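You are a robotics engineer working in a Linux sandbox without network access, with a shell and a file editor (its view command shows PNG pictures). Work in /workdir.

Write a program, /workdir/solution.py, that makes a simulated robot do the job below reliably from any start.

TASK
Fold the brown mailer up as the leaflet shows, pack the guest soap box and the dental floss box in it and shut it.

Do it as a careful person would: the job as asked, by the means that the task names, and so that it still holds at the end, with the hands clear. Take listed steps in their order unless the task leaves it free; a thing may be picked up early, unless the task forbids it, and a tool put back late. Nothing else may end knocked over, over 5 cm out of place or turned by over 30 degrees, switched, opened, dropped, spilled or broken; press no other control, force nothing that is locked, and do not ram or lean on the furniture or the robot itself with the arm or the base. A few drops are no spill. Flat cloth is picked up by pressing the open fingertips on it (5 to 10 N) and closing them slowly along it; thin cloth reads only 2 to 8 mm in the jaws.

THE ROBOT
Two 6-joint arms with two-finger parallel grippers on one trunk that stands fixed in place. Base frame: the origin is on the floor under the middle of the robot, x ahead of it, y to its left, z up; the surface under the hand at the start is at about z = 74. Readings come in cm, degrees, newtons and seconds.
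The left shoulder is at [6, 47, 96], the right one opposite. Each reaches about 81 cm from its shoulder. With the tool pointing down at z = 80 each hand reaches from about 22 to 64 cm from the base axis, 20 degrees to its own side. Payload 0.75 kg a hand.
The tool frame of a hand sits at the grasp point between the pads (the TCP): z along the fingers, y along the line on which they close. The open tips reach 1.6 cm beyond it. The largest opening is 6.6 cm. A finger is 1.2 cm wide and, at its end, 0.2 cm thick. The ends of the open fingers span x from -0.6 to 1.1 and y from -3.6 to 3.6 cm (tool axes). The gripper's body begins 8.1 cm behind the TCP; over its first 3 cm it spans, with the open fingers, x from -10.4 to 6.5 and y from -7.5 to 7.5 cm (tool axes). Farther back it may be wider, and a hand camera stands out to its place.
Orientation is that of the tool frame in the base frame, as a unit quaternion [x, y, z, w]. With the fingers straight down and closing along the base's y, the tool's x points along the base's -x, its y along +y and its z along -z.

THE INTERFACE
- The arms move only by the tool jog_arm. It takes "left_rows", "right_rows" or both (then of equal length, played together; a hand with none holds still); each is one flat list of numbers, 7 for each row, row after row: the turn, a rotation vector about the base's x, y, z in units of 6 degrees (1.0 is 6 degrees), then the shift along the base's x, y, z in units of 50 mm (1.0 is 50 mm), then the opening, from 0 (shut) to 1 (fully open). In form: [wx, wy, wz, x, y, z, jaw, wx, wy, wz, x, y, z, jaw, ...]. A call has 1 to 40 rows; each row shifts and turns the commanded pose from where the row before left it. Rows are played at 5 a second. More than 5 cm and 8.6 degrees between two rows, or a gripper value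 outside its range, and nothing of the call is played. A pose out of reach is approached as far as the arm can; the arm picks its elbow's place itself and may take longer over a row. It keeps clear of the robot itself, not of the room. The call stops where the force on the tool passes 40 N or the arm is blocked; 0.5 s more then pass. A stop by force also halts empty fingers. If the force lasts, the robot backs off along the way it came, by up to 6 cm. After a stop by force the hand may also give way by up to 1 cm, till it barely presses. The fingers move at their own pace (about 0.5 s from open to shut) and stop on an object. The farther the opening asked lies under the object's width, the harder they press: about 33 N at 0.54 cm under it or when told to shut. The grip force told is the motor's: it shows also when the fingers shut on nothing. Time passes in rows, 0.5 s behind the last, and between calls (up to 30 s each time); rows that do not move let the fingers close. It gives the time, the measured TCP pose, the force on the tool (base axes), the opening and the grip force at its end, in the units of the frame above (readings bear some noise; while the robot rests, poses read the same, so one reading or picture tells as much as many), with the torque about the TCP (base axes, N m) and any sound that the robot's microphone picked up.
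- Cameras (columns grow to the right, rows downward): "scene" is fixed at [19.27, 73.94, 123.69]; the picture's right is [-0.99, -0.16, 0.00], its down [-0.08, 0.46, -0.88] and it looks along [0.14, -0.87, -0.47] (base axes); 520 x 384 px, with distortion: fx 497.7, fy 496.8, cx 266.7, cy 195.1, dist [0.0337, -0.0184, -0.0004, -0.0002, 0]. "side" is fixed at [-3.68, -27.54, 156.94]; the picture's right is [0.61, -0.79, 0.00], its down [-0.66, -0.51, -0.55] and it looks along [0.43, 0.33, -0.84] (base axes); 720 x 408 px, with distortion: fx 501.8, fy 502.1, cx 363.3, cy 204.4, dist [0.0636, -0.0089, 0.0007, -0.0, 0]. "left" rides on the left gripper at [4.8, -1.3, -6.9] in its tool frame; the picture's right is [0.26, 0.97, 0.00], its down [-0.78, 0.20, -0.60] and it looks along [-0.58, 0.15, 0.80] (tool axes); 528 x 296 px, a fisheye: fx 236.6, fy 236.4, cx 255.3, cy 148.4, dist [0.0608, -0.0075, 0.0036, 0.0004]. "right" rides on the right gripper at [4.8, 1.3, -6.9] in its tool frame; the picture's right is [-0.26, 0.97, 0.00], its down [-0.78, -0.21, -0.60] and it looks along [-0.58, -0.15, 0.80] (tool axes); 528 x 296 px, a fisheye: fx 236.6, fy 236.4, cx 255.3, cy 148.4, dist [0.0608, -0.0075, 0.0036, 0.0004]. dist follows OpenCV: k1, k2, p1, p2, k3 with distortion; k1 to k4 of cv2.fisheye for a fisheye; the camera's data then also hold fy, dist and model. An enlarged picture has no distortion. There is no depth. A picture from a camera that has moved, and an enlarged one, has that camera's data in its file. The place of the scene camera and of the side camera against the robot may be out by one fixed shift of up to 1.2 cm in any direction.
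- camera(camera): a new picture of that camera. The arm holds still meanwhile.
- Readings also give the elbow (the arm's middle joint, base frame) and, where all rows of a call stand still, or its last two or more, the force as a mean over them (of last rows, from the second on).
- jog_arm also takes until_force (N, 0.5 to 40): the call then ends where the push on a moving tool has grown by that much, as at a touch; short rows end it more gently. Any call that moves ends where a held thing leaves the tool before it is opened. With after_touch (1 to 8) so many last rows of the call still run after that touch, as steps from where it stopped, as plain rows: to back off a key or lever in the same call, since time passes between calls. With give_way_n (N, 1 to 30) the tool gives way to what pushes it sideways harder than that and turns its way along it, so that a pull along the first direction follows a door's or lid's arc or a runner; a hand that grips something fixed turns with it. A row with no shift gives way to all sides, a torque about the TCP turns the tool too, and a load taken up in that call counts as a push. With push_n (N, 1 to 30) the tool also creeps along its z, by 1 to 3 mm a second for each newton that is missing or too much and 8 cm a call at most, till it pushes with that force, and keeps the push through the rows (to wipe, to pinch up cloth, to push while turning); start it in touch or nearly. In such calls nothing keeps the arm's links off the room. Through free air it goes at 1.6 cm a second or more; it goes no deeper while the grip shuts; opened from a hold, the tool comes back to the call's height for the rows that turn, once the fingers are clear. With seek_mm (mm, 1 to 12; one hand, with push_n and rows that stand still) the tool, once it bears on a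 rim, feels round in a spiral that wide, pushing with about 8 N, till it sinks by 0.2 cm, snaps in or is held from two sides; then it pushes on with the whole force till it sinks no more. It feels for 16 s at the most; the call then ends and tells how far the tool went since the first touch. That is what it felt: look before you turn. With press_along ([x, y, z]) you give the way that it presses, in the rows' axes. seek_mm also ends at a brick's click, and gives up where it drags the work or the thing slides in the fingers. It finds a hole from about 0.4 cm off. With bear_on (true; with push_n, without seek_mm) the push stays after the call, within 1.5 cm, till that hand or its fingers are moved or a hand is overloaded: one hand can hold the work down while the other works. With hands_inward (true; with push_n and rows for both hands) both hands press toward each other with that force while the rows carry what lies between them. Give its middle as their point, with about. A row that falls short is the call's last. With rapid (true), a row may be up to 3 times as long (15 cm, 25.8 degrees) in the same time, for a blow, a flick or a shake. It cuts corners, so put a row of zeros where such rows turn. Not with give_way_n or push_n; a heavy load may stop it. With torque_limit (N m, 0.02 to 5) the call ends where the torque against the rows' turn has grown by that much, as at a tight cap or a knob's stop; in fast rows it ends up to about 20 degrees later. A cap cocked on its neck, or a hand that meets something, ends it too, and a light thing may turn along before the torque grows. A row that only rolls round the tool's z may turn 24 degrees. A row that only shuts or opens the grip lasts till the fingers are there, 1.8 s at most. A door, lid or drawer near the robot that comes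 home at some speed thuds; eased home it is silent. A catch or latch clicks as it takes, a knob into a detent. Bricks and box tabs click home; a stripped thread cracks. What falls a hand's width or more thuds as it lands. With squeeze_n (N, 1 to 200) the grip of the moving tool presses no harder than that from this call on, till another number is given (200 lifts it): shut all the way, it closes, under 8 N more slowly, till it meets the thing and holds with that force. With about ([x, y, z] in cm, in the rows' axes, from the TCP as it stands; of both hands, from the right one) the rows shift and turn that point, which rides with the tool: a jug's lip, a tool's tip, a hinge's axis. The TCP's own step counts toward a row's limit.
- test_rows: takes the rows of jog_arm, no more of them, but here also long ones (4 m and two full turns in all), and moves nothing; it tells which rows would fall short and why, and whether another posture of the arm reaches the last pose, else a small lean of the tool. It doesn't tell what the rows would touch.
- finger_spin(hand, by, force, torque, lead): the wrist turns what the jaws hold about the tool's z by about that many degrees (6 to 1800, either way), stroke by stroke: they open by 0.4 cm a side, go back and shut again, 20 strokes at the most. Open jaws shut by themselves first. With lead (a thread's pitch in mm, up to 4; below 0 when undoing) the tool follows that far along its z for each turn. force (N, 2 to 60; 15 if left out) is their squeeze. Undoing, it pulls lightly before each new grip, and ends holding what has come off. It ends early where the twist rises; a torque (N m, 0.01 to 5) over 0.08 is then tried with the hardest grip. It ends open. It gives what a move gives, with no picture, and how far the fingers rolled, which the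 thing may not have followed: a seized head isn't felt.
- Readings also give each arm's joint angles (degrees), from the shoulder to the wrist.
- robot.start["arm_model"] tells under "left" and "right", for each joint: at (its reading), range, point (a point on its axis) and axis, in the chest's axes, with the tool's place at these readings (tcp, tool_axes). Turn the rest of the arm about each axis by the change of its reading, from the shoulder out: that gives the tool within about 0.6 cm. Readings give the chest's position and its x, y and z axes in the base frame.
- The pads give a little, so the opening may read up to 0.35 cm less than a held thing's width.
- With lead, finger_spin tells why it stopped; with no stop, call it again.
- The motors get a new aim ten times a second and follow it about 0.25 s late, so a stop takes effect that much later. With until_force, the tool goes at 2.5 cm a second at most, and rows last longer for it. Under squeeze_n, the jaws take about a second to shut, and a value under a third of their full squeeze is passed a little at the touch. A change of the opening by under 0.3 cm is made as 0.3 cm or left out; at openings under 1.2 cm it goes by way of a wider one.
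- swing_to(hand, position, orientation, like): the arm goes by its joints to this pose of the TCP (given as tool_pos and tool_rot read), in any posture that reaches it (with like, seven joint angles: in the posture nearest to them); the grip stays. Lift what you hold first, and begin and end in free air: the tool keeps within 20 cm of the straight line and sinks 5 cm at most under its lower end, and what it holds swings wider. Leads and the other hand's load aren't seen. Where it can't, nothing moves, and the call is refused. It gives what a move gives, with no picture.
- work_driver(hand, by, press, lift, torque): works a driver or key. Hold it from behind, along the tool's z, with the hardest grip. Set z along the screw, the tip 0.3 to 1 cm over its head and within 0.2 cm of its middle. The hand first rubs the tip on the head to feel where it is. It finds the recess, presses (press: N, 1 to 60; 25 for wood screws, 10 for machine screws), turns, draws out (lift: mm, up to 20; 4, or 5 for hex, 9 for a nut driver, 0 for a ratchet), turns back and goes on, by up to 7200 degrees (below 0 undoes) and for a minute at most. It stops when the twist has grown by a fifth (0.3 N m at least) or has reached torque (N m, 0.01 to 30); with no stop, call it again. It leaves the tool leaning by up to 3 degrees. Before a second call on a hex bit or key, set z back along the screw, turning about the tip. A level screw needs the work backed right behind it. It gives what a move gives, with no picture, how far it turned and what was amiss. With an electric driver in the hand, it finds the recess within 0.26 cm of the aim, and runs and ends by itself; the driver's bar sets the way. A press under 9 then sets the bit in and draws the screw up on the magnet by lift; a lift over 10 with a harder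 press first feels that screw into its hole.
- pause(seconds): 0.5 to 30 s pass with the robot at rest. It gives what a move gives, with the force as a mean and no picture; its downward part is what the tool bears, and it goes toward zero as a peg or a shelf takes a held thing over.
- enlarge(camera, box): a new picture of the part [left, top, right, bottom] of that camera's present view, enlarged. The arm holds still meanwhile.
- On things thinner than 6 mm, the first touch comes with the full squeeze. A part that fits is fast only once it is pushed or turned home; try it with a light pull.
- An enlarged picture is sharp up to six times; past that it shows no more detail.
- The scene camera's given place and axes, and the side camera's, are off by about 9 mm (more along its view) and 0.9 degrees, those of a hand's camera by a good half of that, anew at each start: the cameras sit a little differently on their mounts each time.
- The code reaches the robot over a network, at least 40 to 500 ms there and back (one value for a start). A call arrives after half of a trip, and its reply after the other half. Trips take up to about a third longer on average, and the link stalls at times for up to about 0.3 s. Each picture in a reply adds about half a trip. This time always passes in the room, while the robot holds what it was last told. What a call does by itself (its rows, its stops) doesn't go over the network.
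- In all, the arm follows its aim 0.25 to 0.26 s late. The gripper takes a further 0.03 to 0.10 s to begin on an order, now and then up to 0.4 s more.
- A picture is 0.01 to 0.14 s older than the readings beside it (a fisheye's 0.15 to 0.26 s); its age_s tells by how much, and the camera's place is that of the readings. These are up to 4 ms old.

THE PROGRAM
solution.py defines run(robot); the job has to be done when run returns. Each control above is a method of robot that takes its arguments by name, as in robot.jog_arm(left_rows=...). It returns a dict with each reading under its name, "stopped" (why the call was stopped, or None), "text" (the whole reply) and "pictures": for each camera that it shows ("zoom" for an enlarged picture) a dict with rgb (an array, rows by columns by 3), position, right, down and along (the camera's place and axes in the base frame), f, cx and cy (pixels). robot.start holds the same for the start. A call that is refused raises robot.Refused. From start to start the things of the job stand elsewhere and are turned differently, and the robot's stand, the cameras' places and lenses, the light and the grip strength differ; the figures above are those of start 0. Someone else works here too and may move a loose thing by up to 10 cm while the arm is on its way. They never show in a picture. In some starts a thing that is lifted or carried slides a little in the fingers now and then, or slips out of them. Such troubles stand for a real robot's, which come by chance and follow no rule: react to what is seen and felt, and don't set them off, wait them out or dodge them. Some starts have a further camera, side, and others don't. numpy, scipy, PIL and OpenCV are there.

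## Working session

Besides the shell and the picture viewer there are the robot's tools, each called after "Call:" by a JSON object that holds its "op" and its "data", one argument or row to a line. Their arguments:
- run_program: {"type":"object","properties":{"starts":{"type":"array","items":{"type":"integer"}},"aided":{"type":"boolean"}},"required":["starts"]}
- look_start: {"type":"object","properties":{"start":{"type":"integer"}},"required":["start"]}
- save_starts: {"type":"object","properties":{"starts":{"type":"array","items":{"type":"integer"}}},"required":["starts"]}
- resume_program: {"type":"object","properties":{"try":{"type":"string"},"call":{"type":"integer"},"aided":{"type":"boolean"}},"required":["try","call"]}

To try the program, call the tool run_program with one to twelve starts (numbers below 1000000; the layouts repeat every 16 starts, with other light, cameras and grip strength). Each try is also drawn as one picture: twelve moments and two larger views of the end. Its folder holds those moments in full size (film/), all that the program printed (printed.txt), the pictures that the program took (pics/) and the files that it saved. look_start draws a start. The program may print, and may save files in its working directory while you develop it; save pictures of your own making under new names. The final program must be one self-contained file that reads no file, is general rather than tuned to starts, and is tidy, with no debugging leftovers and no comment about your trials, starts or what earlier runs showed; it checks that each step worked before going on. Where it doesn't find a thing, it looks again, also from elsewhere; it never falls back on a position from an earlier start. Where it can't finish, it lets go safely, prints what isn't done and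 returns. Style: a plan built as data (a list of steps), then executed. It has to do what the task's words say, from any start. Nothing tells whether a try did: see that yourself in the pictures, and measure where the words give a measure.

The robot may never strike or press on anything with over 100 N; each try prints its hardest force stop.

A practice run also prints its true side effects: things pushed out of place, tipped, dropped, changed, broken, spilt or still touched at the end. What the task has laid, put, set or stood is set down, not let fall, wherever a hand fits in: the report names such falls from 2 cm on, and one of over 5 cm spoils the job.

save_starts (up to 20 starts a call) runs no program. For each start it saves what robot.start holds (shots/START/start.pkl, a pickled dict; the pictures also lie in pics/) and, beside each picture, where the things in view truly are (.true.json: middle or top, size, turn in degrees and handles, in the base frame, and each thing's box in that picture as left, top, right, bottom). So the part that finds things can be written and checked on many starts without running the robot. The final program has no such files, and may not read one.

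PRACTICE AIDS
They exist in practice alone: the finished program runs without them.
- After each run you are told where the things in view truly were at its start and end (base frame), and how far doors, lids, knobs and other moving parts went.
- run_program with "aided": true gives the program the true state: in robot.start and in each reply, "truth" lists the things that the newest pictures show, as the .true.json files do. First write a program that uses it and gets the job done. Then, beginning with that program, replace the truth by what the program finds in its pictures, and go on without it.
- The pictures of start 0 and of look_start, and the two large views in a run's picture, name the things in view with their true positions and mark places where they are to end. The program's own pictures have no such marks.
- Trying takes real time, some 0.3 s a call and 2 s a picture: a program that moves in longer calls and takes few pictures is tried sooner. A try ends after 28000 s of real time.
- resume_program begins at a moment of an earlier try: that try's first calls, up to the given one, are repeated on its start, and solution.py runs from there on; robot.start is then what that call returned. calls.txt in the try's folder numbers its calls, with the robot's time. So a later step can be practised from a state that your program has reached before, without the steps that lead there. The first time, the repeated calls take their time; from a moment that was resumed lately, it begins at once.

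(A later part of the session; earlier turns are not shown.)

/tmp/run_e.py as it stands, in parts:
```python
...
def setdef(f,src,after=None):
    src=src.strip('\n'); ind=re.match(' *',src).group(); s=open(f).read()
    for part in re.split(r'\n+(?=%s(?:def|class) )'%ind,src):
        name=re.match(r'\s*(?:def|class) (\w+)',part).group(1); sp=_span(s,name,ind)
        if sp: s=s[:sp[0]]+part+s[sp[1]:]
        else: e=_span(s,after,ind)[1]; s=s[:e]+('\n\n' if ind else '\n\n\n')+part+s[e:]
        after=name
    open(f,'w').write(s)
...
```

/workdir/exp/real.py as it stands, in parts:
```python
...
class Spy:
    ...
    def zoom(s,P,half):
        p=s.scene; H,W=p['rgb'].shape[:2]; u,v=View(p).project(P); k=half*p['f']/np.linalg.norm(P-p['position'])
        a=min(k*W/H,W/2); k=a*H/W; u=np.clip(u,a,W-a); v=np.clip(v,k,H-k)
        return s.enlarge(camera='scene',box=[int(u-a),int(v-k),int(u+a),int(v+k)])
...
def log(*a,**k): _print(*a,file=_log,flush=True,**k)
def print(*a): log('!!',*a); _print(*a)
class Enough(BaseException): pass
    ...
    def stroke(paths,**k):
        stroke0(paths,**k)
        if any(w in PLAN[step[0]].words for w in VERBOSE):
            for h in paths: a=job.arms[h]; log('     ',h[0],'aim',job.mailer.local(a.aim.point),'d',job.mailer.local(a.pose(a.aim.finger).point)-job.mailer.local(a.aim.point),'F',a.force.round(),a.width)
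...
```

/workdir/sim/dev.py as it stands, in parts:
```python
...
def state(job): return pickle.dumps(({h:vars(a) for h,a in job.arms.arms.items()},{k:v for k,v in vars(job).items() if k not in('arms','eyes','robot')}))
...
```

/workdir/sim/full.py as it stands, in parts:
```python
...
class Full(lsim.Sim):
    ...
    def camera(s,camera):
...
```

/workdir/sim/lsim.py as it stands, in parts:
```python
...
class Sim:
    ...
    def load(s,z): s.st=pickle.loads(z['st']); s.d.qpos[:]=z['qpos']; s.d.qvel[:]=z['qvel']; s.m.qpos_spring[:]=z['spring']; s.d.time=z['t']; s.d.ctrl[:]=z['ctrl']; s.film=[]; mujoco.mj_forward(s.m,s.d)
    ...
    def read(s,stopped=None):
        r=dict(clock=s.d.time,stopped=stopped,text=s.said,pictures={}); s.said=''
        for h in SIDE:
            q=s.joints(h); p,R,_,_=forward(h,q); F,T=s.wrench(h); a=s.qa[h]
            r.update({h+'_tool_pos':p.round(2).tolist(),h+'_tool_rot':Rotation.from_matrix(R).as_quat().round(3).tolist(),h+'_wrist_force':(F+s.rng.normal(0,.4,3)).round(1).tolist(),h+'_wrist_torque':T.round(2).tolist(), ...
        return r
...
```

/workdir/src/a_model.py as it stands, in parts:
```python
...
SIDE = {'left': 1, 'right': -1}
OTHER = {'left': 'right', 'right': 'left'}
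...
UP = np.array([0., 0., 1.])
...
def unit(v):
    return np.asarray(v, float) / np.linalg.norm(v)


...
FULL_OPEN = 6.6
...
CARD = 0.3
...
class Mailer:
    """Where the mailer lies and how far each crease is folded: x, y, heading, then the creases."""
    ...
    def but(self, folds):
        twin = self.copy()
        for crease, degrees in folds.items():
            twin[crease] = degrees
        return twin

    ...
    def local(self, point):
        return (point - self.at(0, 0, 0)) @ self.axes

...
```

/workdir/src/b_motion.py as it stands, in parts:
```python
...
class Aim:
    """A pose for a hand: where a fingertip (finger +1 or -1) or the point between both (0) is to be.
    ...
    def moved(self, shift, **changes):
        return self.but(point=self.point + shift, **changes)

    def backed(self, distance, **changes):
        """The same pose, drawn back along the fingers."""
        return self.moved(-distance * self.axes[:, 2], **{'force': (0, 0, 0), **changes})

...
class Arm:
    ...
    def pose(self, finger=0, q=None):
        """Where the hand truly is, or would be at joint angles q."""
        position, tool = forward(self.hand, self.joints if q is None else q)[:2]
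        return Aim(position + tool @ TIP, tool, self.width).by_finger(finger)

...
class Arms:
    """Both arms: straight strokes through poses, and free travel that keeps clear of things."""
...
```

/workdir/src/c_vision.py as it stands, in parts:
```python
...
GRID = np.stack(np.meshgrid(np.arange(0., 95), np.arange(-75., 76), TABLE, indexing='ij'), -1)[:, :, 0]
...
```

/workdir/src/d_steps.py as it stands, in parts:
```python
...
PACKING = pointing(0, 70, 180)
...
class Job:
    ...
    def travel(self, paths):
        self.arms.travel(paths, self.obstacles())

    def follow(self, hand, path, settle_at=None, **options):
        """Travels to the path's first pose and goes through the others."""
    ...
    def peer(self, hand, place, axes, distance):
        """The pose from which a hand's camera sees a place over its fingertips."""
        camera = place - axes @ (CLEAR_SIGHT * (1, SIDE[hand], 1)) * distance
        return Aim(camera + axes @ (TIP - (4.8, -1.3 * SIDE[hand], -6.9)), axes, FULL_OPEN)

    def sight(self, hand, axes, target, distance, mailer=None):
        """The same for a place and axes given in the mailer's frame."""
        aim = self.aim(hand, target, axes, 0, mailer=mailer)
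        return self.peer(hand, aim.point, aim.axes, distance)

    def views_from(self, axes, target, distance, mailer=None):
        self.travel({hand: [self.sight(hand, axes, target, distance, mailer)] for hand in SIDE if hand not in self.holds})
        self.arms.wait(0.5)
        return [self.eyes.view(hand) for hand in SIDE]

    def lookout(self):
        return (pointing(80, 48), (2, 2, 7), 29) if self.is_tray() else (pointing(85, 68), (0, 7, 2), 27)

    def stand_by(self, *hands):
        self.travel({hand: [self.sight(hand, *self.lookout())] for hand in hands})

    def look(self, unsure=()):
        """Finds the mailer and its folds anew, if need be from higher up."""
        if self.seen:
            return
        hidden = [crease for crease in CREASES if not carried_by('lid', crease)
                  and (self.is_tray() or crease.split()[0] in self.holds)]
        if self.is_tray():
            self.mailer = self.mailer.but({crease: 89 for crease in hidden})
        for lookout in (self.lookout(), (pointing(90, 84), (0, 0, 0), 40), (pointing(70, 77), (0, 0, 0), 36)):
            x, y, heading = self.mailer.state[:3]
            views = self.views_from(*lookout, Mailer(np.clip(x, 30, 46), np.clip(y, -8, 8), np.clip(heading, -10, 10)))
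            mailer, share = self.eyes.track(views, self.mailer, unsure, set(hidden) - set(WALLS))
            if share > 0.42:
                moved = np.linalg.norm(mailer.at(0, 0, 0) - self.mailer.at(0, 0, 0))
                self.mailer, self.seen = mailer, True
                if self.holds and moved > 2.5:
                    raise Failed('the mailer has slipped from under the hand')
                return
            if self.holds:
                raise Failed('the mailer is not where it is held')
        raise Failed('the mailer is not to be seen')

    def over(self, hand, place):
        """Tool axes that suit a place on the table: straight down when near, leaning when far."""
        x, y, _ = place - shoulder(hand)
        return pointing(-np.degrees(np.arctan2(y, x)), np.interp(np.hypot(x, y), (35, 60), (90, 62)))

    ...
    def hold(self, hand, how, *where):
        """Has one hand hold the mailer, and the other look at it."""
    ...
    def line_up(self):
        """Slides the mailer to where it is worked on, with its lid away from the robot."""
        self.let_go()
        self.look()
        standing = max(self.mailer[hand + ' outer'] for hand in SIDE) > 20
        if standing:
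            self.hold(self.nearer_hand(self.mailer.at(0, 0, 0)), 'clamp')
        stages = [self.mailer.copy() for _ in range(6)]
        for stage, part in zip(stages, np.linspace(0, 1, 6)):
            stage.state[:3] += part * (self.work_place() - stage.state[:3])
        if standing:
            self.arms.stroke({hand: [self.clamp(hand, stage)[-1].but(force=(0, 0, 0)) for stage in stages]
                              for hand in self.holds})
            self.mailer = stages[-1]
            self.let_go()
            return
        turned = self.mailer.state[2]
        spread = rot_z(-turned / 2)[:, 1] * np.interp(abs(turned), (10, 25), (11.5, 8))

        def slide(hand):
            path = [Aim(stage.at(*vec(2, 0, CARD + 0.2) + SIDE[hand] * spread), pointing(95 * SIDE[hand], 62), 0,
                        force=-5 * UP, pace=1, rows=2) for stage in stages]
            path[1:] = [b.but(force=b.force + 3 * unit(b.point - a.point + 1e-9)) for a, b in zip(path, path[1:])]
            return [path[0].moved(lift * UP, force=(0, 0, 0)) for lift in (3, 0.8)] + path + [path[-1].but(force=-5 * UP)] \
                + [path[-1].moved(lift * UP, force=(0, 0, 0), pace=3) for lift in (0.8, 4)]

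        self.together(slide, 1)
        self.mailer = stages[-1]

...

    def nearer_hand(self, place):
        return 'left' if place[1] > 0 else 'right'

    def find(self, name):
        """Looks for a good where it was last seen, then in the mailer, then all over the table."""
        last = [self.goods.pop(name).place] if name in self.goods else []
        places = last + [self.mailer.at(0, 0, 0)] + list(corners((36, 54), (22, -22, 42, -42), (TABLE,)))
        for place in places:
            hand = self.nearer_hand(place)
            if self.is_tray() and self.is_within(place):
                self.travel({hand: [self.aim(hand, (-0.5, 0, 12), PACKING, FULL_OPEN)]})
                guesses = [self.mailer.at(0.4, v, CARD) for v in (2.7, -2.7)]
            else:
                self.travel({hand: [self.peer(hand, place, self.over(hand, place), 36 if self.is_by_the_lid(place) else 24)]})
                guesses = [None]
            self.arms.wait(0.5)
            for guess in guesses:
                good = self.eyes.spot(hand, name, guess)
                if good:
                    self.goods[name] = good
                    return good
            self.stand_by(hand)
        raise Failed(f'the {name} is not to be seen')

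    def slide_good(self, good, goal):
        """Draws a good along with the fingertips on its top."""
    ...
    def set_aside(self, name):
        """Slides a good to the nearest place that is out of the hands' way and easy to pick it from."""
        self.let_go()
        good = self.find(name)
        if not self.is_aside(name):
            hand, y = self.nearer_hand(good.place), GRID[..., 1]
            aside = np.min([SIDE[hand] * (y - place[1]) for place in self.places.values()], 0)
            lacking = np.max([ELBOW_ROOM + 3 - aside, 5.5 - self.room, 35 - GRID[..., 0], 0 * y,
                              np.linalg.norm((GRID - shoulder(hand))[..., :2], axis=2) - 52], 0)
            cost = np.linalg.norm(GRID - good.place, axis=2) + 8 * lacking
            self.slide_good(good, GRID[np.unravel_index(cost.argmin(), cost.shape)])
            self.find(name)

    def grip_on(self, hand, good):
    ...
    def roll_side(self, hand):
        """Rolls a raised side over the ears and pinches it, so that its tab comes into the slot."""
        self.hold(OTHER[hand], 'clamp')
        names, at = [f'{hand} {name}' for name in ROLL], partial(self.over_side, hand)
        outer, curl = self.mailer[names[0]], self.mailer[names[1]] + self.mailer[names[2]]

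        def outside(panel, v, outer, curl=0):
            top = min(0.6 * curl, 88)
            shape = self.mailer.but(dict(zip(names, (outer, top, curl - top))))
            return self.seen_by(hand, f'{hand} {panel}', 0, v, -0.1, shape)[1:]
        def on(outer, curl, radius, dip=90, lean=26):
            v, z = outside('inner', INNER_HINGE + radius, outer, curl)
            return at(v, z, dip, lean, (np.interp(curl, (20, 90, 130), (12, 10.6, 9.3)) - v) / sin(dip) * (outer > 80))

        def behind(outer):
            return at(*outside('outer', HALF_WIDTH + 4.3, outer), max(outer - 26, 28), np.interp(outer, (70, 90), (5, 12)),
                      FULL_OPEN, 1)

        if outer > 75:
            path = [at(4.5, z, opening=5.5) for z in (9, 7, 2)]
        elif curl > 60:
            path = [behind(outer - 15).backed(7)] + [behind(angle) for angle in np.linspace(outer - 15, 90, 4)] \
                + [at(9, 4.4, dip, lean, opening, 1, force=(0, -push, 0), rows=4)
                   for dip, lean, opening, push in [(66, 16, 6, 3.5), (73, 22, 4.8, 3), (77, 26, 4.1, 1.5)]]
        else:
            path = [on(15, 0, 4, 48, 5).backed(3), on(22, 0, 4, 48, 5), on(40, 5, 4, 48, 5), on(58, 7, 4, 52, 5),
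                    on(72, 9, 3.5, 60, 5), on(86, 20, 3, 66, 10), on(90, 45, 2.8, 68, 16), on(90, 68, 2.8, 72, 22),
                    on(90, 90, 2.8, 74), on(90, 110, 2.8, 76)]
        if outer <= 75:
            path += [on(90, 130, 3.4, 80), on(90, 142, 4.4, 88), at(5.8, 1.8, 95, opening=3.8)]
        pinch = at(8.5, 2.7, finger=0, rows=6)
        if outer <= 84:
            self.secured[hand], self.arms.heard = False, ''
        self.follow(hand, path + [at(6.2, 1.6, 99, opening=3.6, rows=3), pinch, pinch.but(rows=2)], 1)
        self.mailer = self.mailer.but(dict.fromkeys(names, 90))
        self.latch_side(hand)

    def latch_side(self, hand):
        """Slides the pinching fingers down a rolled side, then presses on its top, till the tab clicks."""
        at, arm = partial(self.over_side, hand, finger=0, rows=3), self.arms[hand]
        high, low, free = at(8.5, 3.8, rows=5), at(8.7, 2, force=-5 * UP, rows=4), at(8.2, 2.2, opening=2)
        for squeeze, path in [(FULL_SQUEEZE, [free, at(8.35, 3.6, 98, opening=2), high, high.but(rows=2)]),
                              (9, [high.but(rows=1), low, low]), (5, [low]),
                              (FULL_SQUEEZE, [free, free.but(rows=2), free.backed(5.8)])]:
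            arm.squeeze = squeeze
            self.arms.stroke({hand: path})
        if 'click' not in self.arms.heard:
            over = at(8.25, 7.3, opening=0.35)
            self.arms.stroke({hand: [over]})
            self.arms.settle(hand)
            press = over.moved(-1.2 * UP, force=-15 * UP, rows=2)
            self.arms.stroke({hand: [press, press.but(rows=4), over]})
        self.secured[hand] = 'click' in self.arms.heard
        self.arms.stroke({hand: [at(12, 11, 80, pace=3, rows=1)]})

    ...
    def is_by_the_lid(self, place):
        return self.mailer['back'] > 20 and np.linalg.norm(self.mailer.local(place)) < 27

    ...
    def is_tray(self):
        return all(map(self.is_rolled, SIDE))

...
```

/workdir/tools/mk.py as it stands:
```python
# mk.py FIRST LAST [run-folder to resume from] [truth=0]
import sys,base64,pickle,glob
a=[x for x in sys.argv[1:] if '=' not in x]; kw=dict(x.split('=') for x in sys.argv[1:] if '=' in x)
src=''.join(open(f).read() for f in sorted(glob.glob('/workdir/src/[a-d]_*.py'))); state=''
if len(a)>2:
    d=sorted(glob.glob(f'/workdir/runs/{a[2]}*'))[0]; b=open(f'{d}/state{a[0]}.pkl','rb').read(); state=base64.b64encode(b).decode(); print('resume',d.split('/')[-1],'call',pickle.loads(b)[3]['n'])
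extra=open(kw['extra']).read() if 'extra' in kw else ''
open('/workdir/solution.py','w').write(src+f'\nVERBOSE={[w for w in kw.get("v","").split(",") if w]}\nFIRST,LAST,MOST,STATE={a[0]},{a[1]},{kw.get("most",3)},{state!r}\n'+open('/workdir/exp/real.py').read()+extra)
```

Call:
{"op": "resume_program", "data": {
  "try": "079_start15",
  "call": 387,
  "aided": true
}}

```text
start 15: the program ran to its end; ended at 826 s after 21 calls; force stops 0; side effects: order box front is still touched; picture: runs/085_start15/film.png
truly, at the start (base frame, cm): brown mailer middle [37.5, -8.0, 74.1], turned -113.0 degrees; guest soap box middle [44.5, 18.0, 74.9], turned -41.0 degrees; brown mailer inside top [37.9, -8.1, 74.3], turned -113.0 degrees; dental floss box middle [40.9, -38.6, 74.8], turned 140.0 degrees; brown mailer right lid wing middle [48.4, -23.2, 74.1], turned to 0.0 degrees (shut 90.0, open 0.0); brown mailer right back ear middle [40.6, -20.9, 74.1], turned to 0.0 degrees (shut 90.0, open 0.0); brown mailer right inner wall middle [30.5, -24.7, 74.1], turned to -0.0 degrees (shut 90.0, open 0.0); brown mailer right wall top middle [31.7, -21.8, 74.1], turned to -0.0 degrees (shut 90.0, open 0.0); brown mailer left front ear middle [34.4, 5.0, 74.1], turned to -0.0 degrees (shut 90.0, open 0.0); brown mailer right outer wall middle [32.9, -18.8, 74.1], turned to -0.0 degrees (shut 90.0, open 0.0); brown mailer lid middle [52.2, -14.2, 74.1], turned to -0.0 degrees (shut 90.0, open 0.0); brown mailer tuck flap middle [59.1, -17.1, 74.1], turned to -0.0 degrees (shut 90.0, open 0.0); brown mailer front wall middle [30.1, -4.8, 74.1], turned to 0.0 degrees (shut 90.0, open 0.0); brown mailer left outer wall middle [42.1, 2.9, 74.1], turned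 to -0.0 degrees (shut 90.0, open 0.0); brown mailer back wall middle [44.9, -11.1, 74.1], turned to -0.0 degrees (shut 90.0, open 0.0); brown mailer left wall top middle [43.3, 5.8, 74.1], turned to -0.0 degrees (shut 90.0, open 0.0)
truly, at the end (base frame, cm): brown mailer middle [40.5, 0.3, 74.2], turned -91.0 degrees; brown mailer inside top [40.9, 0.3, 74.4], turned -91.0 degrees; dental floss box middle [40.9, -38.6, 74.8], turned 140.0 degrees; brown mailer front wall middle [35.4, 0.4, 77.0], turned to 90.1 degrees (shut 90.0, open 0.0); brown mailer right wall top middle [40.3, -8.2, 80.0], turned to 89.2 degrees (shut 90.0, open 0.0); brown mailer right front ear middle [37.5, -8.2, 76.9], turned to 89.4 degrees (shut 90.0, open 0.0); brown mailer left inner wall middle [40.6, 8.5, 77.3], turned to 97.7 degrees (shut 90.0, open 0.0); brown mailer right inner wall middle [40.4, -7.8, 77.2], turned to 90.1 degrees (shut 90.0, open 0.0); brown mailer right outer wall middle [40.4, -8.5, 77.1], turned to 89.5 degrees (shut 90.0, open 0.0); brown mailer left wall top middle [40.6, 8.8, 80.1], turned to 81.5 degrees (shut 90.0, open 0.0); brown mailer left outer wall middle [40.6, 9.2, 77.1], turned to 89.6 degrees (shut 90.0, open 0.0); brown mailer right back ear middle [43.3, -8.2, 77.0], turned to 89.4 degrees (shut 90.0, open 0.0); brown mailer right lid wing middle [45.6, -9.6, 85.1], turned to 0.8 degrees (shut 90.0, open 0.0); brown mailer left back ear middle [43.5, 8.8, 77.0], turned to 89.4 degrees (shut 90.0, open 0.0); brown mailer back wall middle [45.7, 0.2, 77.2], turned to 89.2 degrees (shut 90.0, open 0.0); brown mailer lid middle [45.8, 0.2, 85.1], turned to -0.6 degrees (shut 90.0, open 0.0)
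truly, parts that move: brown mailer right lid wing turns from 90 (shut) to 0 (open) degrees: 0 at the start, 0 to 0.8 on the way, 0.8 at the end; brown mailer right back ear turns from 90 (shut) to 0 (open) degrees: 0 at the start, 0 to 90 on the way, 89.4 at the end; brown mailer right inner wall turns from 90 (shut) to 0 (open) degrees: -0 at the start, -0 to 104.8 on the way, 90.1 at the end; brown mailer right wall top turns from 90 (shut) to 0 (open) degrees: -0 at the start, -0 to 90.4 on the way, 89.2 at the end; brown mailer left front ear turns from 90 (shut) to 0 (open) degrees: -0 at the start, -0 to -0 on the way, -0 at the end; brown mailer right outer wall turns from 90 (shut) to 0 (open) degrees: -0 at the start, -0 to 90.4 on the way, 89.5 at the end; brown mailer lid turns from 90 (shut) to 0 (open) degrees: -0 at the start, -0.6 to -0 on the way, -0.6 at the end; brown mailer tuck flap turns from 90 (shut) to 0 (open) degrees: -0 at the start, -0 to -0 on the way, -0 at the end
```

```bash
cd /workdir && cut -c1-110 runs/085*/log.txt
```

```text
r tip [ -1.15 -18.89   3.57] F [-5. -3.  3.] w 0.0 42.1 1.4 8.4 86.8 87.0 walls 90 89 [40.3  0.2  0. ] 0
r tip [ -0.96 -18.82   3.84] F [ 3.  1. -6.] w 0.0 42.1 1.4 8.4 86.8 87.0 walls 90 89 [40.3  0.2  0. ] 0
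r tip [ -1.14 -18.82   3.87] F [-1. -0. -6.] w 0.0 42.1 1.4 8.4 86.8 87.0 walls 90 89 [40.3  0.2  0. ] 0
   STOP call 396 stopped in row 40 (right hand): the held thing left the tool; the commanded pose is now the m
r tip [-0.87 -8.27  2.37] F [ 6. 10. -5.] w 0.8 89.8 75.5 104.8 89.5 89.5 walls 90 89 [40.3  0.2 -1. ] 0
r tip [-0.95 -8.25  2.3 ] F [-4. -6.  5.] w 0.84 90.4 78.5 101.9 89.9 89.9 walls 90 89 [40.2  0.1 -1. ] 0
   TXT call 401 heard: click
r tip [-0.95 -8.26  2.25] F [-4. -8.  5.] w 0.92 90.4 82.2 98.3 89.9 89.9 walls 90 89 [40.2  0.1 -1. ] 0
r tip [-0.93 -8.19  2.31] F [-4. -9.  5.] w 1.08 90.4 87.1 93.4 89.9 90.0 walls 90 89 [40.4  0.1 -1. ] 1
r tip [-0.95 -8.19  2.81] F [ -5. -13.  11.] w 1.2 90.4 90.4 90.1 89.9 89.9 walls 90 89 [40.6  0.2  0. ] 2
r tip [-3.41 -7.63  7.27] F [ 5.  7. -5.] w 2.32 89.5 89.2 90.1 89.4 89.4 walls 90 89 [40.5  0.3 -1. ] 1
```

```bash
cd /workdir && tools/e <<'EOF'
sub(D,'''        if outer > 75:
            path = [at(4.5, z, opening=5.5) for z in (9, 7, 2)]
        elif curl > 60:
            path = [behind(outer - 15).backed(7)] + [behind(angle) for angle in np.linspace(outer - 15, 90, 4)] \\
''','''        if curl > 60:
            start = min(outer, 48) - 15
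            path = [behind(start).backed(7)] + [behind(angle) for angle in np.linspace(start, 90, 4)] \\
''')
sub(D,'''        if outer <= 75:
            path += [on(90, 130, 3.4, 80), on(90, 142, 4.4, 88), at(5.8, 1.8, 95, opening=3.8)]
        pinch = at(8.5, 2.7, finger=0, rows=6)
        if outer <= 84:
            self.secured[hand], self.arms.heard = False, ''
        self.follow(hand, path + [at(6.2, 1.6, 99, opening=3.6, rows=3), pinch, pinch.but(rows=2)], 1)
''','''        path += [on(90, 130, 3.4, 80), on(90, 142, 4.4, 88), at(5.8, 1.8, 95, opening=3.8),
                 at(6.2, 1.6, 99, opening=3.6, rows=3)]
        if outer <= 84:
            self.secured[hand], self.arms.heard = False, ''
        self.follow(hand, path, 1)
''')
setdef(D,'''
    def latch_side(self, hand):
        """Pinches a rolled side and tilts the fingers, which levers its inner wall down, till the tab clicks."""
        at = partial(self.over_side, hand, finger=0, rows=2)
        pinch, lever, loose = at(8.5, 2.6), at(8.75, 2.6, 105, force=-7 * UP), at(8.4, 2.6, opening=1.9)
        for _ in range(4):
            self.arms.stroke({hand: [pinch.but(rows=6), pinch.but(rows=3), lever.but(rows=6), lever,
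                                     at(8.6, 2.6, 104, opening=2.2), at(8.6, 2.6, 103, opening=2.2), loose]})
            self.secured[hand] = 'click' in self.arms.heard
            if self.secured[hand]:
                break
        self.arms.stroke({hand: [loose.backed(5.4, opening=2.2), at(12, 11, 80, pace=3, rows=1)]})
''')
sub(D,'''Rolls a raised side over the ears and pinches it, so that its tab comes into the slot.''','''Rolls a raised side over the ears; one that has sprung open again is first pushed up from behind.''')
sub(D,'''    def stand_by(self, *hands):
        self.travel({hand: [self.sight(hand, *self.lookout())] for hand in hands})
''','''    def in_reach(self):
        """The mailer's place, drawn in to where both hands can look at it."""
        return Mailer(*np.clip(self.mailer.state[:3], (30, -8, -10), (46, 8, 10)))

    def waiting(self, hand):
        return self.sight(hand, *self.lookout(), self.in_reach())

    def stand_by(self, hand):
        self.travel({hand: [self.waiting(hand)]})
''')
sub(D,'''            x, y, heading = self.mailer.state[:3]
            views = self.views_from(*lookout, Mailer(np.clip(x, 30, 46), np.clip(y, -8, 8), np.clip(heading, -10, 10)))
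''','''            views = self.views_from(*lookout, self.in_reach())
''')
sub(D,'''                self.travel({hand: [self.aim(hand, (-0.5, 0, 12), PACKING, FULL_OPEN)]})
                guesses = [self.mailer.at(0.4, v, CARD) for v in (2.7, -2.7)]
            else:
                self.travel({hand: [self.peer(hand, place, self.over(hand, place), 36 if self.is_by_the_lid(place) else 24)]})
                guesses = [None]
''','''                aim = self.aim(hand, (-0.5, 0, 12), PACKING, FULL_OPEN)
                guesses = [self.mailer.at(0.4, v, CARD) for v in (2.7, -2.7)]
            else:
                aim = self.peer(hand, place, self.over(hand, place), 36 if self.is_by_the_lid(place) else 24)
                guesses = [None]
            self.make_way(OTHER[hand], aim)
            self.travel({hand: [aim]})
''')
setdef(D,'''
    def make_way(self, hand, aim):
        """Takes a hand aside if it is near a pose that the other is about to go to."""
        if np.linalg.norm(self.arms[hand].aim.point - aim.point) < 30:
            self.stand_by(hand)
''',after='stand_by')
sub(D,'''    def nearer_hand(self, place):
        return 'left' if place[1] > 0 else 'right'
''','''    def nearer_hand(self, place):
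        return 'left' if (self.mailer.local(place) if self.is_tray() else place)[1] > 0 else 'right'
''')
sub(D,"self.hold(self.nearer_hand(self.mailer.at(0, 0, 0)), 'clamp')","self.hold('left' if self.mailer.state[1] > 0 else 'right', 'clamp')")
sub(D,'''            self.slide_good(good, GRID[np.unravel_index(cost.argmin(), cost.shape)])
            self.find(name)
''','''            goal = GRID[np.unravel_index(cost.argmin(), cost.shape)]
            if np.linalg.norm(goal - good.place) > 1.5:
                self.slide_good(good, goal)
                self.find(name)
''')
EOF
grep -n "stand_by" src/*.py exp/real.py sim/*.py tools/*.py | cut -c1-120; cat /tmp/r.sh; grep -n "slide guest" runs/079_start14/log.txt | head -2
python3 - <<'EOF'
import pickle
for f in('a_model','b_motion','c_vision','d_steps'): exec(open(f'/workdir/src/{f}.py').read())
A,J,E,S=pickle.load(open('/workdir/runs/079_start14/state2.pkl','rb'))
print(J['places']); np.set_printoptions(linewidth=200); print(J['room'][33:56:3,75+26:75+42:2].round())
EOF
```

```text
src/d_steps.py:123:    def stand_by(self, hand):
src/d_steps.py:129:            self.stand_by(hand)
src/d_steps.py:197:            self.stand_by(OTHER[hand])
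src/d_steps.py:310:            self.stand_by(hand)
tools/margins.py:16:    job.look=lambda *a:job.stand_by(*[h for h in SIDE if h not in job.holds]); job.arms.settle=lambd
tools/margins.py:17:    job.stand_by(*SIDE); W={}
for mu in ${MUS:-1.0 1.6}; do timeout 280 python3 sim/dev.py 20 21 "init=back=86,front=86,be=87,fe=86,o=(7,5),i=(5,5),x=41" seeds=${N:-6} mu_f=$mu 2>&1 | tail -8 | sed 's/rbe.*ro=[0-9]*//' | cut -c1-200; done
5:#2 [1] slide guest soap box aside t71 c56 M 36.2 -8.1 -35.3 |  [43.4 29.8] UNDONE
7:#3 [1] slide guest soap box aside t94 c71 M 36.2 -8.1 -35.3 |  [43.3 29.8] UNDONE
{'blank': array([33.,  0.,  0.]), 'box': array([41.,  0.,  0.])}
[[11. 11. 11. 11. 11. 11. 11. 11.]
 [14. 14. 14. 14. 14. 14. 14. 14.]
 [17. 17. 17. 17. 17. 17. 17. 17.]
 [20. 20. 20. 20. 20. 20. 20. 20.]
 [23. 23. 23. 23. 23. 23. 22. 20.]
 [26. 26. 26. 26. 26. 24. 22. 20.]
 [24. 25. 26. 27. 26. 24. 22. 20.]
 [21. 22. 24. 25. 26. 24. 22. 20.]]
```

```bash
cd /workdir && sed -i 's/job.stand_by(\*\[h for h in SIDE if h not in job.holds\])/job.travel({h:[job.waiting(h)] for h in SIDE if h not in job.holds})/; s/job.stand_by(\*SIDE)/job.travel({h:[job.waiting(h)] for h in SIDE})/' tools/margins.py; export OMP_NUM_THREADS=1; (N=4 bash /tmp/r.sh; python3 tools/margins.py 21 23 2>&1 | tail -8) | cut -c1-200; cat > exp/x_sl.py <<'EOF'

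_stroke=Arms.stroke
def _rep_stroke(A,paths,**k):
    spy=A.robot; (hand,path),=paths.items()
    for p in path:
        _stroke(A,{hand:[p]},**k); a=A[hand]; spy.camera(camera=hand)
        log('aim',p.point,'tip',a.pose().point,'F',a.force.round(),spy.things['guest soap box']['centre'])
        if p.force[2]<0: spy.zoom(p.point,3)
Arms.stroke=_rep_stroke
EOF
python3 tools/mk.py 1 1 079_start14 most=1 extra=exp/x_sl.py
```

```text
1 k1.51 f1.00 c0.60 t0.54 M 41.9 -0.7 -0 | front=87 back=89 lbe=90 lfe=90 lo=90 lt=90 li=90  ri=5 21/left_hand/tuck
2 k1.36 f1.00 c0.83 t0.35 M 41.5 -0.0 4 | front=87 back=86 lbe=90 lfe=90 lo=90 lt=90 li=90  ri=5 
3 k1.25 f1.00 c0.83 t0.46 M 40.2 -0.5 2 | front=87 back=86 lbe=90 lfe=90 lo=90 lt=90 li=90  ri=5 
4 k1.77 f1.00 c0.89 t0.35 M 41.0 -0.0 -2 | front=87 back=87 lbe=90 lfe=90 lo=90 lt=90 li=90  ri=5 
1 k1.51 f1.60 c0.60 t0.54 M 40.7 3.1 1 | front=89 back=90 lbe=94 lfe=91 lo=73 lt=57 li=126  ri=5 21/left_hand/tuck
2 k1.36 f1.60 c0.83 t0.35 M 41.5 0.0 4 | front=87 back=86 lbe=90 lfe=90 lo=90 lt=90 li=90  ri=5 
3 k1.25 f1.60 c0.83 t0.46 M 40.2 -0.4 2 | front=87 back=86 lbe=90 lfe=90 lo=90 lt=90 li=90  ri=5 
4 k1.77 f1.60 c0.89 t0.35 M 41.0 -0.0 -2 | front=87 back=87 lbe=90 lfe=90 lo=90 lt=90 li=90  ri=5 
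resume 079_start14 call 41
```

```bash
cd /workdir && export OMP_NUM_THREADS=1; cat tools/margins.py | cut -c1-240; grep -n "film\|kw\b" sim/dev.py | cut -c1-220 | head -12
```

```text
import sys
sys.path.insert(0,'/workdir/sim')
A=sys.argv[1:]; sys.argv=['x']
exec(open('/workdir/sim/dev.py').read().split("if __name__")[0])
# dry run of each step's strokes: joint margins, reach, singularity
class Dry:
    Refused=Refused
    def __init__(s,sim): s.r=sim.read(); s.start=s.r
    def __getattr__(s,n): return lambda **k:s.r
sim=Sim(-1,0,0)
def check(i,init,pos):
    job=Job(Dry(sim)); job.mailer=Mailer(*pos); job.places={'blank':vec(*pos[:2],0),'box':vec(41 if pos[0]<37 else pos[0],pos[1],0)}
    for n,v in init.items():
        for nn in([n] if n in AB else ['l'+n,'r'+n]): job.mailer[AB[nn]]=v
    job.secured=Counter({h:1 for h in SIDE if job.mailer[h+' outer']>80})
    job.look=lambda *a:job.travel({h:[job.waiting(h)] for h in SIDE if h not in job.holds}); job.arms.settle=lambda *a,**k:0; job.arms.take=lambda r:0
    job.travel({h:[job.waiting(h)] for h in SIDE}); W={}
    def play(tracks,**k):
        for h,t in tracks.items():
            for q,o,f in t:
                for j in range(6): m=min(q[j]-JOINT_LOW[j],JOINT_HIGH[j]-q[j]); W[h[0]+'q%d'%(j+1)]=min(W.get(h[0]+'q%d'%(j+1),99),m)
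                W[h[0]+'sing']=min(W.get(h[0]+'sing',99),abs(q[4])-9); W[h[0]+'jump']=min(W.get(h[0]+'jump',99),40-np.abs(q-job.arms[h].wanted).max())
                W[h[0]+'reach']=min(W.get(h[0]+'reach',99),3*(LONGEST_REACH-np.linalg.norm(forward(h,q)[3][3]-shoulder(h)))); job.arms[h].wanted=q
    job.arms.play=play; st=PLAN[i]; st.act[0](job,*st.act[1:]); return {k:round(v) for k,v in W.items() if v<(1 if 'sing' in k else 3)}
T=dict(back=86,front=86,be=90,fe=90,o=90,t=90,i=90)
cases=[(4,{}),(5,{}),(6,dict(be=16)),(7,dict(back=30,be=22)),(8,dict(back=79,be=-10)),(9,dict(back=85)),(10,dict(back=85)),(11,dict(back=85,fe=16)),(12,dict(back=85,front=30,fe=22))]+[(i,dict(back=85,front=85,be=-10,fe=-10)) for i in range(
cases=[c for c in cases if c[0]<26]+[(26,T),(27,T|dict(tuck=58)),(28,T|dict(tuck=58,w=46)),(31,T|dict(tuck=58,w=95)),(32,T|dict(tuck=58,w=95,lid=33)),(32,T|dict(tuck=58,w=95,lid=50)),(33,T|dict(tuck=95,w=95,lid=75))]
for i,init in cases:
    if A and str(i) not in A: continue
    x=33 if i<8 else 41; out=[]
    for d in[(0,0,0),(2,2,4),(2,-2,-4),(-2,2,-4),(-2,-2,4),(2,2,-4),(2,-2,4)]:
        w=check(i,init,(x+d[0],d[1],d[2]))
        if w: out.append('%d,%d,%d:'%d+','.join('%s=%d'%kv for kv in w.items()))
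    if out: print(i,PLAN[i].words,*out)
1:# dev.py FROM TO [seed=..] [film=n] [view=az,el;az,el] [t=a,b] [half=..] [at=u,v,z] [P overrides]
30:    sim.wait(0.5); sim.film=[]
31:def go(a,b,seed=0,noise=1,save=True,quiet=False,layout=-1,init=None,**kw):
32:    sim=Sim(layout,seed,noise,**kw); job=Job(sim)
36:        st=PLAN[i]; sim.tag='%d'%i; n0=len(sim.film)
41:            if len(sim.film)>n0:
42:                T=np.degrees([f[2][sim.ha] for f in sim.film[n0:]]); print('     max',short(np.r_[0,0,0,T.max(0)*(T.max(0)>T[-1]+8)])[13:],end=' |')
47:def film(sim,n,views,t=None,half=17,at=(0,0,6),cols=6,W=230,H=200):
48:    F=[f for f in sim.film if t is None or t[0]<=f[0]<=t[1]]; a=sim.m.joint('m').qposadr[0]
57:    for t,tag,q in [f for f in sim.film if t0<=f[0]<=t1][::every]:
61:        print('%.1f'%t,*['(%.2f %.2f %.2f)'%tuple(x) for x in T[:1+(np.linalg.norm(T[0]-T[1])>.2)]],short(np.r_[b.xpos[:2]*100,yaw,np.degrees(q[sim.ha])*(np.abs(q[sim.ha]-sim.film[0][2][sim.ha])>.05)]),'tilt %.0f'%np.
63:    kw={k:eval('dict(%s)'%v if k=='init' else v) for k,v in(x.split('=',1) for x in sys.argv[3:])}; fk={k:kw.pop(k) for k in('t','half','at','cols','W','H') if k in kw}; n=kw.pop('film',0); views=np.reshape(kw.pop('vi
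```

Call:
{"op": "resume_program", "data": {
  "try": "079_start14",
  "call": 41,
  "aided": true
}}

```text
start 14: the program ran to its end; ended at 80 s after 29 calls; force stops 0; side effects: none; picture: runs/086_start14/film.png
truly, at the start (base frame, cm): brown mailer middle [36.5, -8.7, 74.1], turned -126.0 degrees; guest soap box middle [43.9, 28.7, 74.9], turned -54.0 degrees; brown mailer inside top [36.8, -8.9, 74.3], turned -126.0 degrees; dental floss box middle [46.5, -39.4, 74.8], turned 6.0 degrees; brown mailer left front ear middle [36.4, 4.7, 74.1], turned to -0.0 degrees (shut 90.0, open 0.0); brown mailer left wall top middle [45.2, 3.5, 74.1], turned to -0.0 degrees (shut 90.0, open 0.0); brown mailer left outer wall middle [43.4, 0.9, 74.1], turned to -0.0 degrees (shut 90.0, open 0.0); brown mailer right lid wing middle [43.7, -26.0, 74.1], turned to 0.0 degrees (shut 90.0, open 0.0); brown mailer left inner wall middle [47.1, 6.0, 74.1], turned to -0.0 degrees (shut 90.0, open 0.0); brown mailer front wall middle [30.0, -4.0, 74.1], turned to 0.0 degrees (shut 90.0, open 0.0); brown mailer right back ear middle [36.6, -22.0, 74.1], turned to 0.0 degrees (shut 90.0, open 0.0); brown mailer tuck flap middle [55.5, -22.4, 74.1], turned to -0.0 degrees (shut 90.0, open 0.0); brown mailer lid middle [49.4, -18.0, 74.1], turned to -0.0 degrees (shut 90.0, open 0.0); brown mailer left back ear middle [49.2, -4.6, 74.1], turned to 0.0 degrees (shut 90.0, open 0.0); brown mailer back wall middle [43.0, -13.4, 74.1], turned to -0.0 degrees (shut 90.0, open 0.0); brown mailer right wall top middle [27.7, -20.8, 74.1], turned to -0.0 degrees (shut 90.0, open 0.0)
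truly, at the end (base frame, cm): brown mailer middle [36.5, -8.7, 74.1], turned -126.0 degrees; guest soap box middle [43.7, 29.7, 74.9], turned -55.0 degrees; brown mailer inside top [36.8, -8.9, 74.3], turned -126.0 degrees; dental floss box middle [46.5, -39.4, 74.8], turned 6.0 degrees; brown mailer right inner wall middle [25.9, -23.4, 74.1], turned to -0.0 degrees (shut 90.0, open 0.0); brown mailer right wall top middle [27.7, -20.8, 74.1], turned to -0.0 degrees (shut 90.0, open 0.0); brown mailer left front ear middle [36.4, 4.7, 74.1], turned to -0.0 degrees (shut 90.0, open 0.0); brown mailer right back ear middle [36.6, -22.0, 74.1], turned to 0.0 degrees (shut 90.0, open 0.0); brown mailer right outer wall middle [29.6, -18.2, 74.1], turned to -0.0 degrees (shut 90.0, open 0.0); brown mailer left wall top middle [45.2, 3.5, 74.1], turned to -0.0 degrees (shut 90.0, open 0.0); brown mailer left inner wall middle [47.1, 6.0, 74.1], turned to -0.0 degrees (shut 90.0, open 0.0); brown mailer left outer wall middle [43.4, 0.9, 74.1], turned to -0.0 degrees (shut 90.0, open 0.0); brown mailer right lid wing middle [43.7, -26.0, 74.1], turned to 0.0 degrees (shut 90.0, open 0.0); brown mailer right front ear middle [23.8, -12.7, 74.1], turned to -0.0 degrees (shut 90.0, open 0.0); brown mailer front wall middle [30.0, -4.0, 74.1], turned to 0.0 degrees (shut 90.0, open 0.0); brown mailer back wall middle [43.0, -13.4, 74.1], turned to -0.0 degrees (shut 90.0, open 0.0)
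truly, parts that move: brown mailer left front ear turns from 90 (shut) to 0 (open) degrees: -0 at the start, -0 to -0 on the way, -0 at the end; brown mailer left wall top turns from 90 (shut) to 0 (open) degrees: -0 at the start, -0 to -0 on the way, -0 at the end; brown mailer left outer wall turns from 90 (shut) to 0 (open) degrees: -0 at the start, -0 to -0 on the way, -0 at the end; brown mailer right lid wing turns from 90 (shut) to 0 (open) degrees: 0 at the start, 0 to 0 on the way, 0 at the end; brown mailer left inner wall turns from 90 (shut) to 0 (open) degrees: -0 at the start, -0 to -0 on the way, -0 at the end; brown mailer front wall turns from 90 (shut) to 0 (open) degrees: 0 at the start, 0 to 0 on the way, 0 at the end; brown mailer right back ear turns from 90 (shut) to 0 (open) degrees: 0 at the start, 0 to 0 on the way, 0 at the end; brown mailer tuck flap turns from 90 (shut) to 0 (open) degrees: -0 at the start, -0 to -0 on the way, -0 at the end
```

```bash
cd /workdir && cut -c1-130 runs/086*/log.txt
```

```text
aim [43.38 29.01 76.7 ] tip [43.08 29.08 76.66] F [ 2. -1.  4.] [43.9, 28.7, 74.9]
aim [43.38 29.01 76.7 ] tip [43.37 29.14 76.69] F [-5.  2.  2.] [43.9, 28.7, 74.9]
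aim [43.38 29.01 75.9 ] tip [43.36 29.21 75.71] F [-0.  0.  2.] [43.9, 28.7, 74.9]
aim [43.  34.  75.9] tip [42.82 34.53 75.62] F [ 7. -2. -6.] [43.7, 29.7, 74.9]
aim [43.  34.  75.9] tip [42.69 34.39 75.62] F [ 6. -2. -6.] [43.7, 29.7, 74.9]
aim [43.  34.  76.7] tip [42.85 34.31 76.61] F [ 1.  1. -6.] [43.7, 29.7, 74.9]
aim [43.  34.  82.9] tip [43.24 34.24 82.91] F [ 1. -0. -4.] [43.7, 29.7, 74.9]
      err M -0.3 0.6 0.7 |  share 0.69
#2 [1] slide guest soap box aside t78 c70 M 36.2 -8.1 -35.3 |  [43.2 30. ] UNDONE
```

```bash
cd /workdir && tools/e <<'EOF'
setdef(D,'''
    def slide_good(self, good, goal):
        """Draws a good along with the fingertips on its top; if it stays behind, they press harder the next time."""
        hand = self.nearer_hand(good.place)
        leaning = self.is_by_the_lid(good.place) and good.place[0] > 35
        start, end = (Aim(place + (good.size[2] + 0.1) * UP,
                          self.mailer.axes @ PACKING if leaning else self.over(hand, place),
                          1.5, force=-self.sliding_force[hand] * UP, rows=3) for place in (good.place, goal))
        self.follow(hand, [start.backed(0).moved(lift * UP) for lift in (7, 0.8)]
                    + [start, end.but(force=end.force + 2 * unit(goal - good.place)), end]
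                    + [end.backed(0).moved(lift * UP, pace=3, rows=2) for lift in (0.8, 7)], 1)
        good.place = goal
        if np.linalg.norm(self.find(good.name).place - goal) > 2:
            self.sliding_force[hand] = min(self.sliding_force[hand] + 4, 13)
''')
sub(D,'''                self.slide_good(good, goal)
                self.find(name)
''','''                self.slide_good(good, goal)
''')
sub(D,"        self.holds = {}\n        self.secured","        self.sliding_force = dict.fromkeys(SIDE, 5)\n        self.holds = {}\n        self.secured")
sub(D,"(Job.is_cleared, name), tries=3, needed=False)","(Job.is_cleared, name), needed=False)")
EOF
export OMP_NUM_THREADS=1; sed -n '55,66p' sim/dev.py | cut -c1-420; timeout 280 python3 sim/dev.py 20 21 "init=back=86,front=86,be=87,fe=86,o=(7,5),i=(5,5),x=41" seed=1 mu_f=1.6 | cut -c1-400
```

```text
def trace(sim,h,t0,t1,every=1):
    d=mujoco.MjData(sim.m); last=None
    for t,tag,q in [f for f in sim.film if t0<=f[0]<=t1][::every]:
        if last is not None and np.abs(q-last).max()<2e-3: continue
        last=q; d.qpos[:]=q; mujoco.mj_kinematics(sim.m,d); b=d.body('bottom'); B=b.xmat.reshape(3,3); yaw=np.degrees(np.arctan2(B[1,0],B[0,0]))
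        T=[((d.body(h+'_finger%d'%i).xpos*100+d.body(h+'_hand').xmat.reshape(3,3)@TIP-np.r_[b.xpos[:2]*100,74])@rot_z(yaw)) for i in(0,1)]
        print('%.1f'%t,*['(%.2f %.2f %.2f)'%tuple(x) for x in T[:1+(np.linalg.norm(T[0]-T[1])>.2)]],short(np.r_[b.xpos[:2]*100,yaw,np.degrees(q[sim.ha])*(np.abs(q[sim.ha]-sim.film[0][2][sim.ha])>.05)]),'tilt %.0f'%np.degrees(np.arccos(min(1,B[2,2]))) if B[2,2]<.9995 else '')
if __name__=='__main__':
    kw={k:eval('dict(%s)'%v if k=='init' else v) for k,v in(x.split('=',1) for x in sys.argv[3:])}; fk={k:kw.pop(k) for k in('t','half','at','cols','W','H') if k in kw}; n=kw.pop('film',0); views=np.reshape(kw.pop('view',(200,30)),(-1,2)); seeds=kw.pop('seeds',None); tr=kw.pop('tr',None)
    a,b=int(sys.argv[1]),int(sys.argv[2])
    if seeds:
        from multiprocessing import Pool
20 raise the left side t=34 M 42.2 -1.1 -1 | front=87 back=89 lbe=88 lfe=84 lo=40 li=5 rbe=86 rfe=86 ro=5 ri=5
     max  lo=80 |     front/Rf 24N@12; L inner/Lf 2N@22
21 roll the left side in t=72 M 40.7 3.1 1 | front=89 back=90 lbe=94 lfe=91 lo=73 lt=57 li=126 rbe=86 rfe=86 ro=5 ri=5
     max  lbe=108 lfe=107 lo=90 lt=86 li=139 |     front/Rf 36N@34; L inner/Lf 65N@41; L_hand/tuck 20N@47; L outer/Lf 62N@49; L front ear/Lf 57N@50; front/Lf 5N@58; L top/Lf 3N@67
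```

```bash
cd /workdir && cp -r src keep/src_087 && python3 tools/mk.py 0 99 most=10
```

```text
(no output)
```

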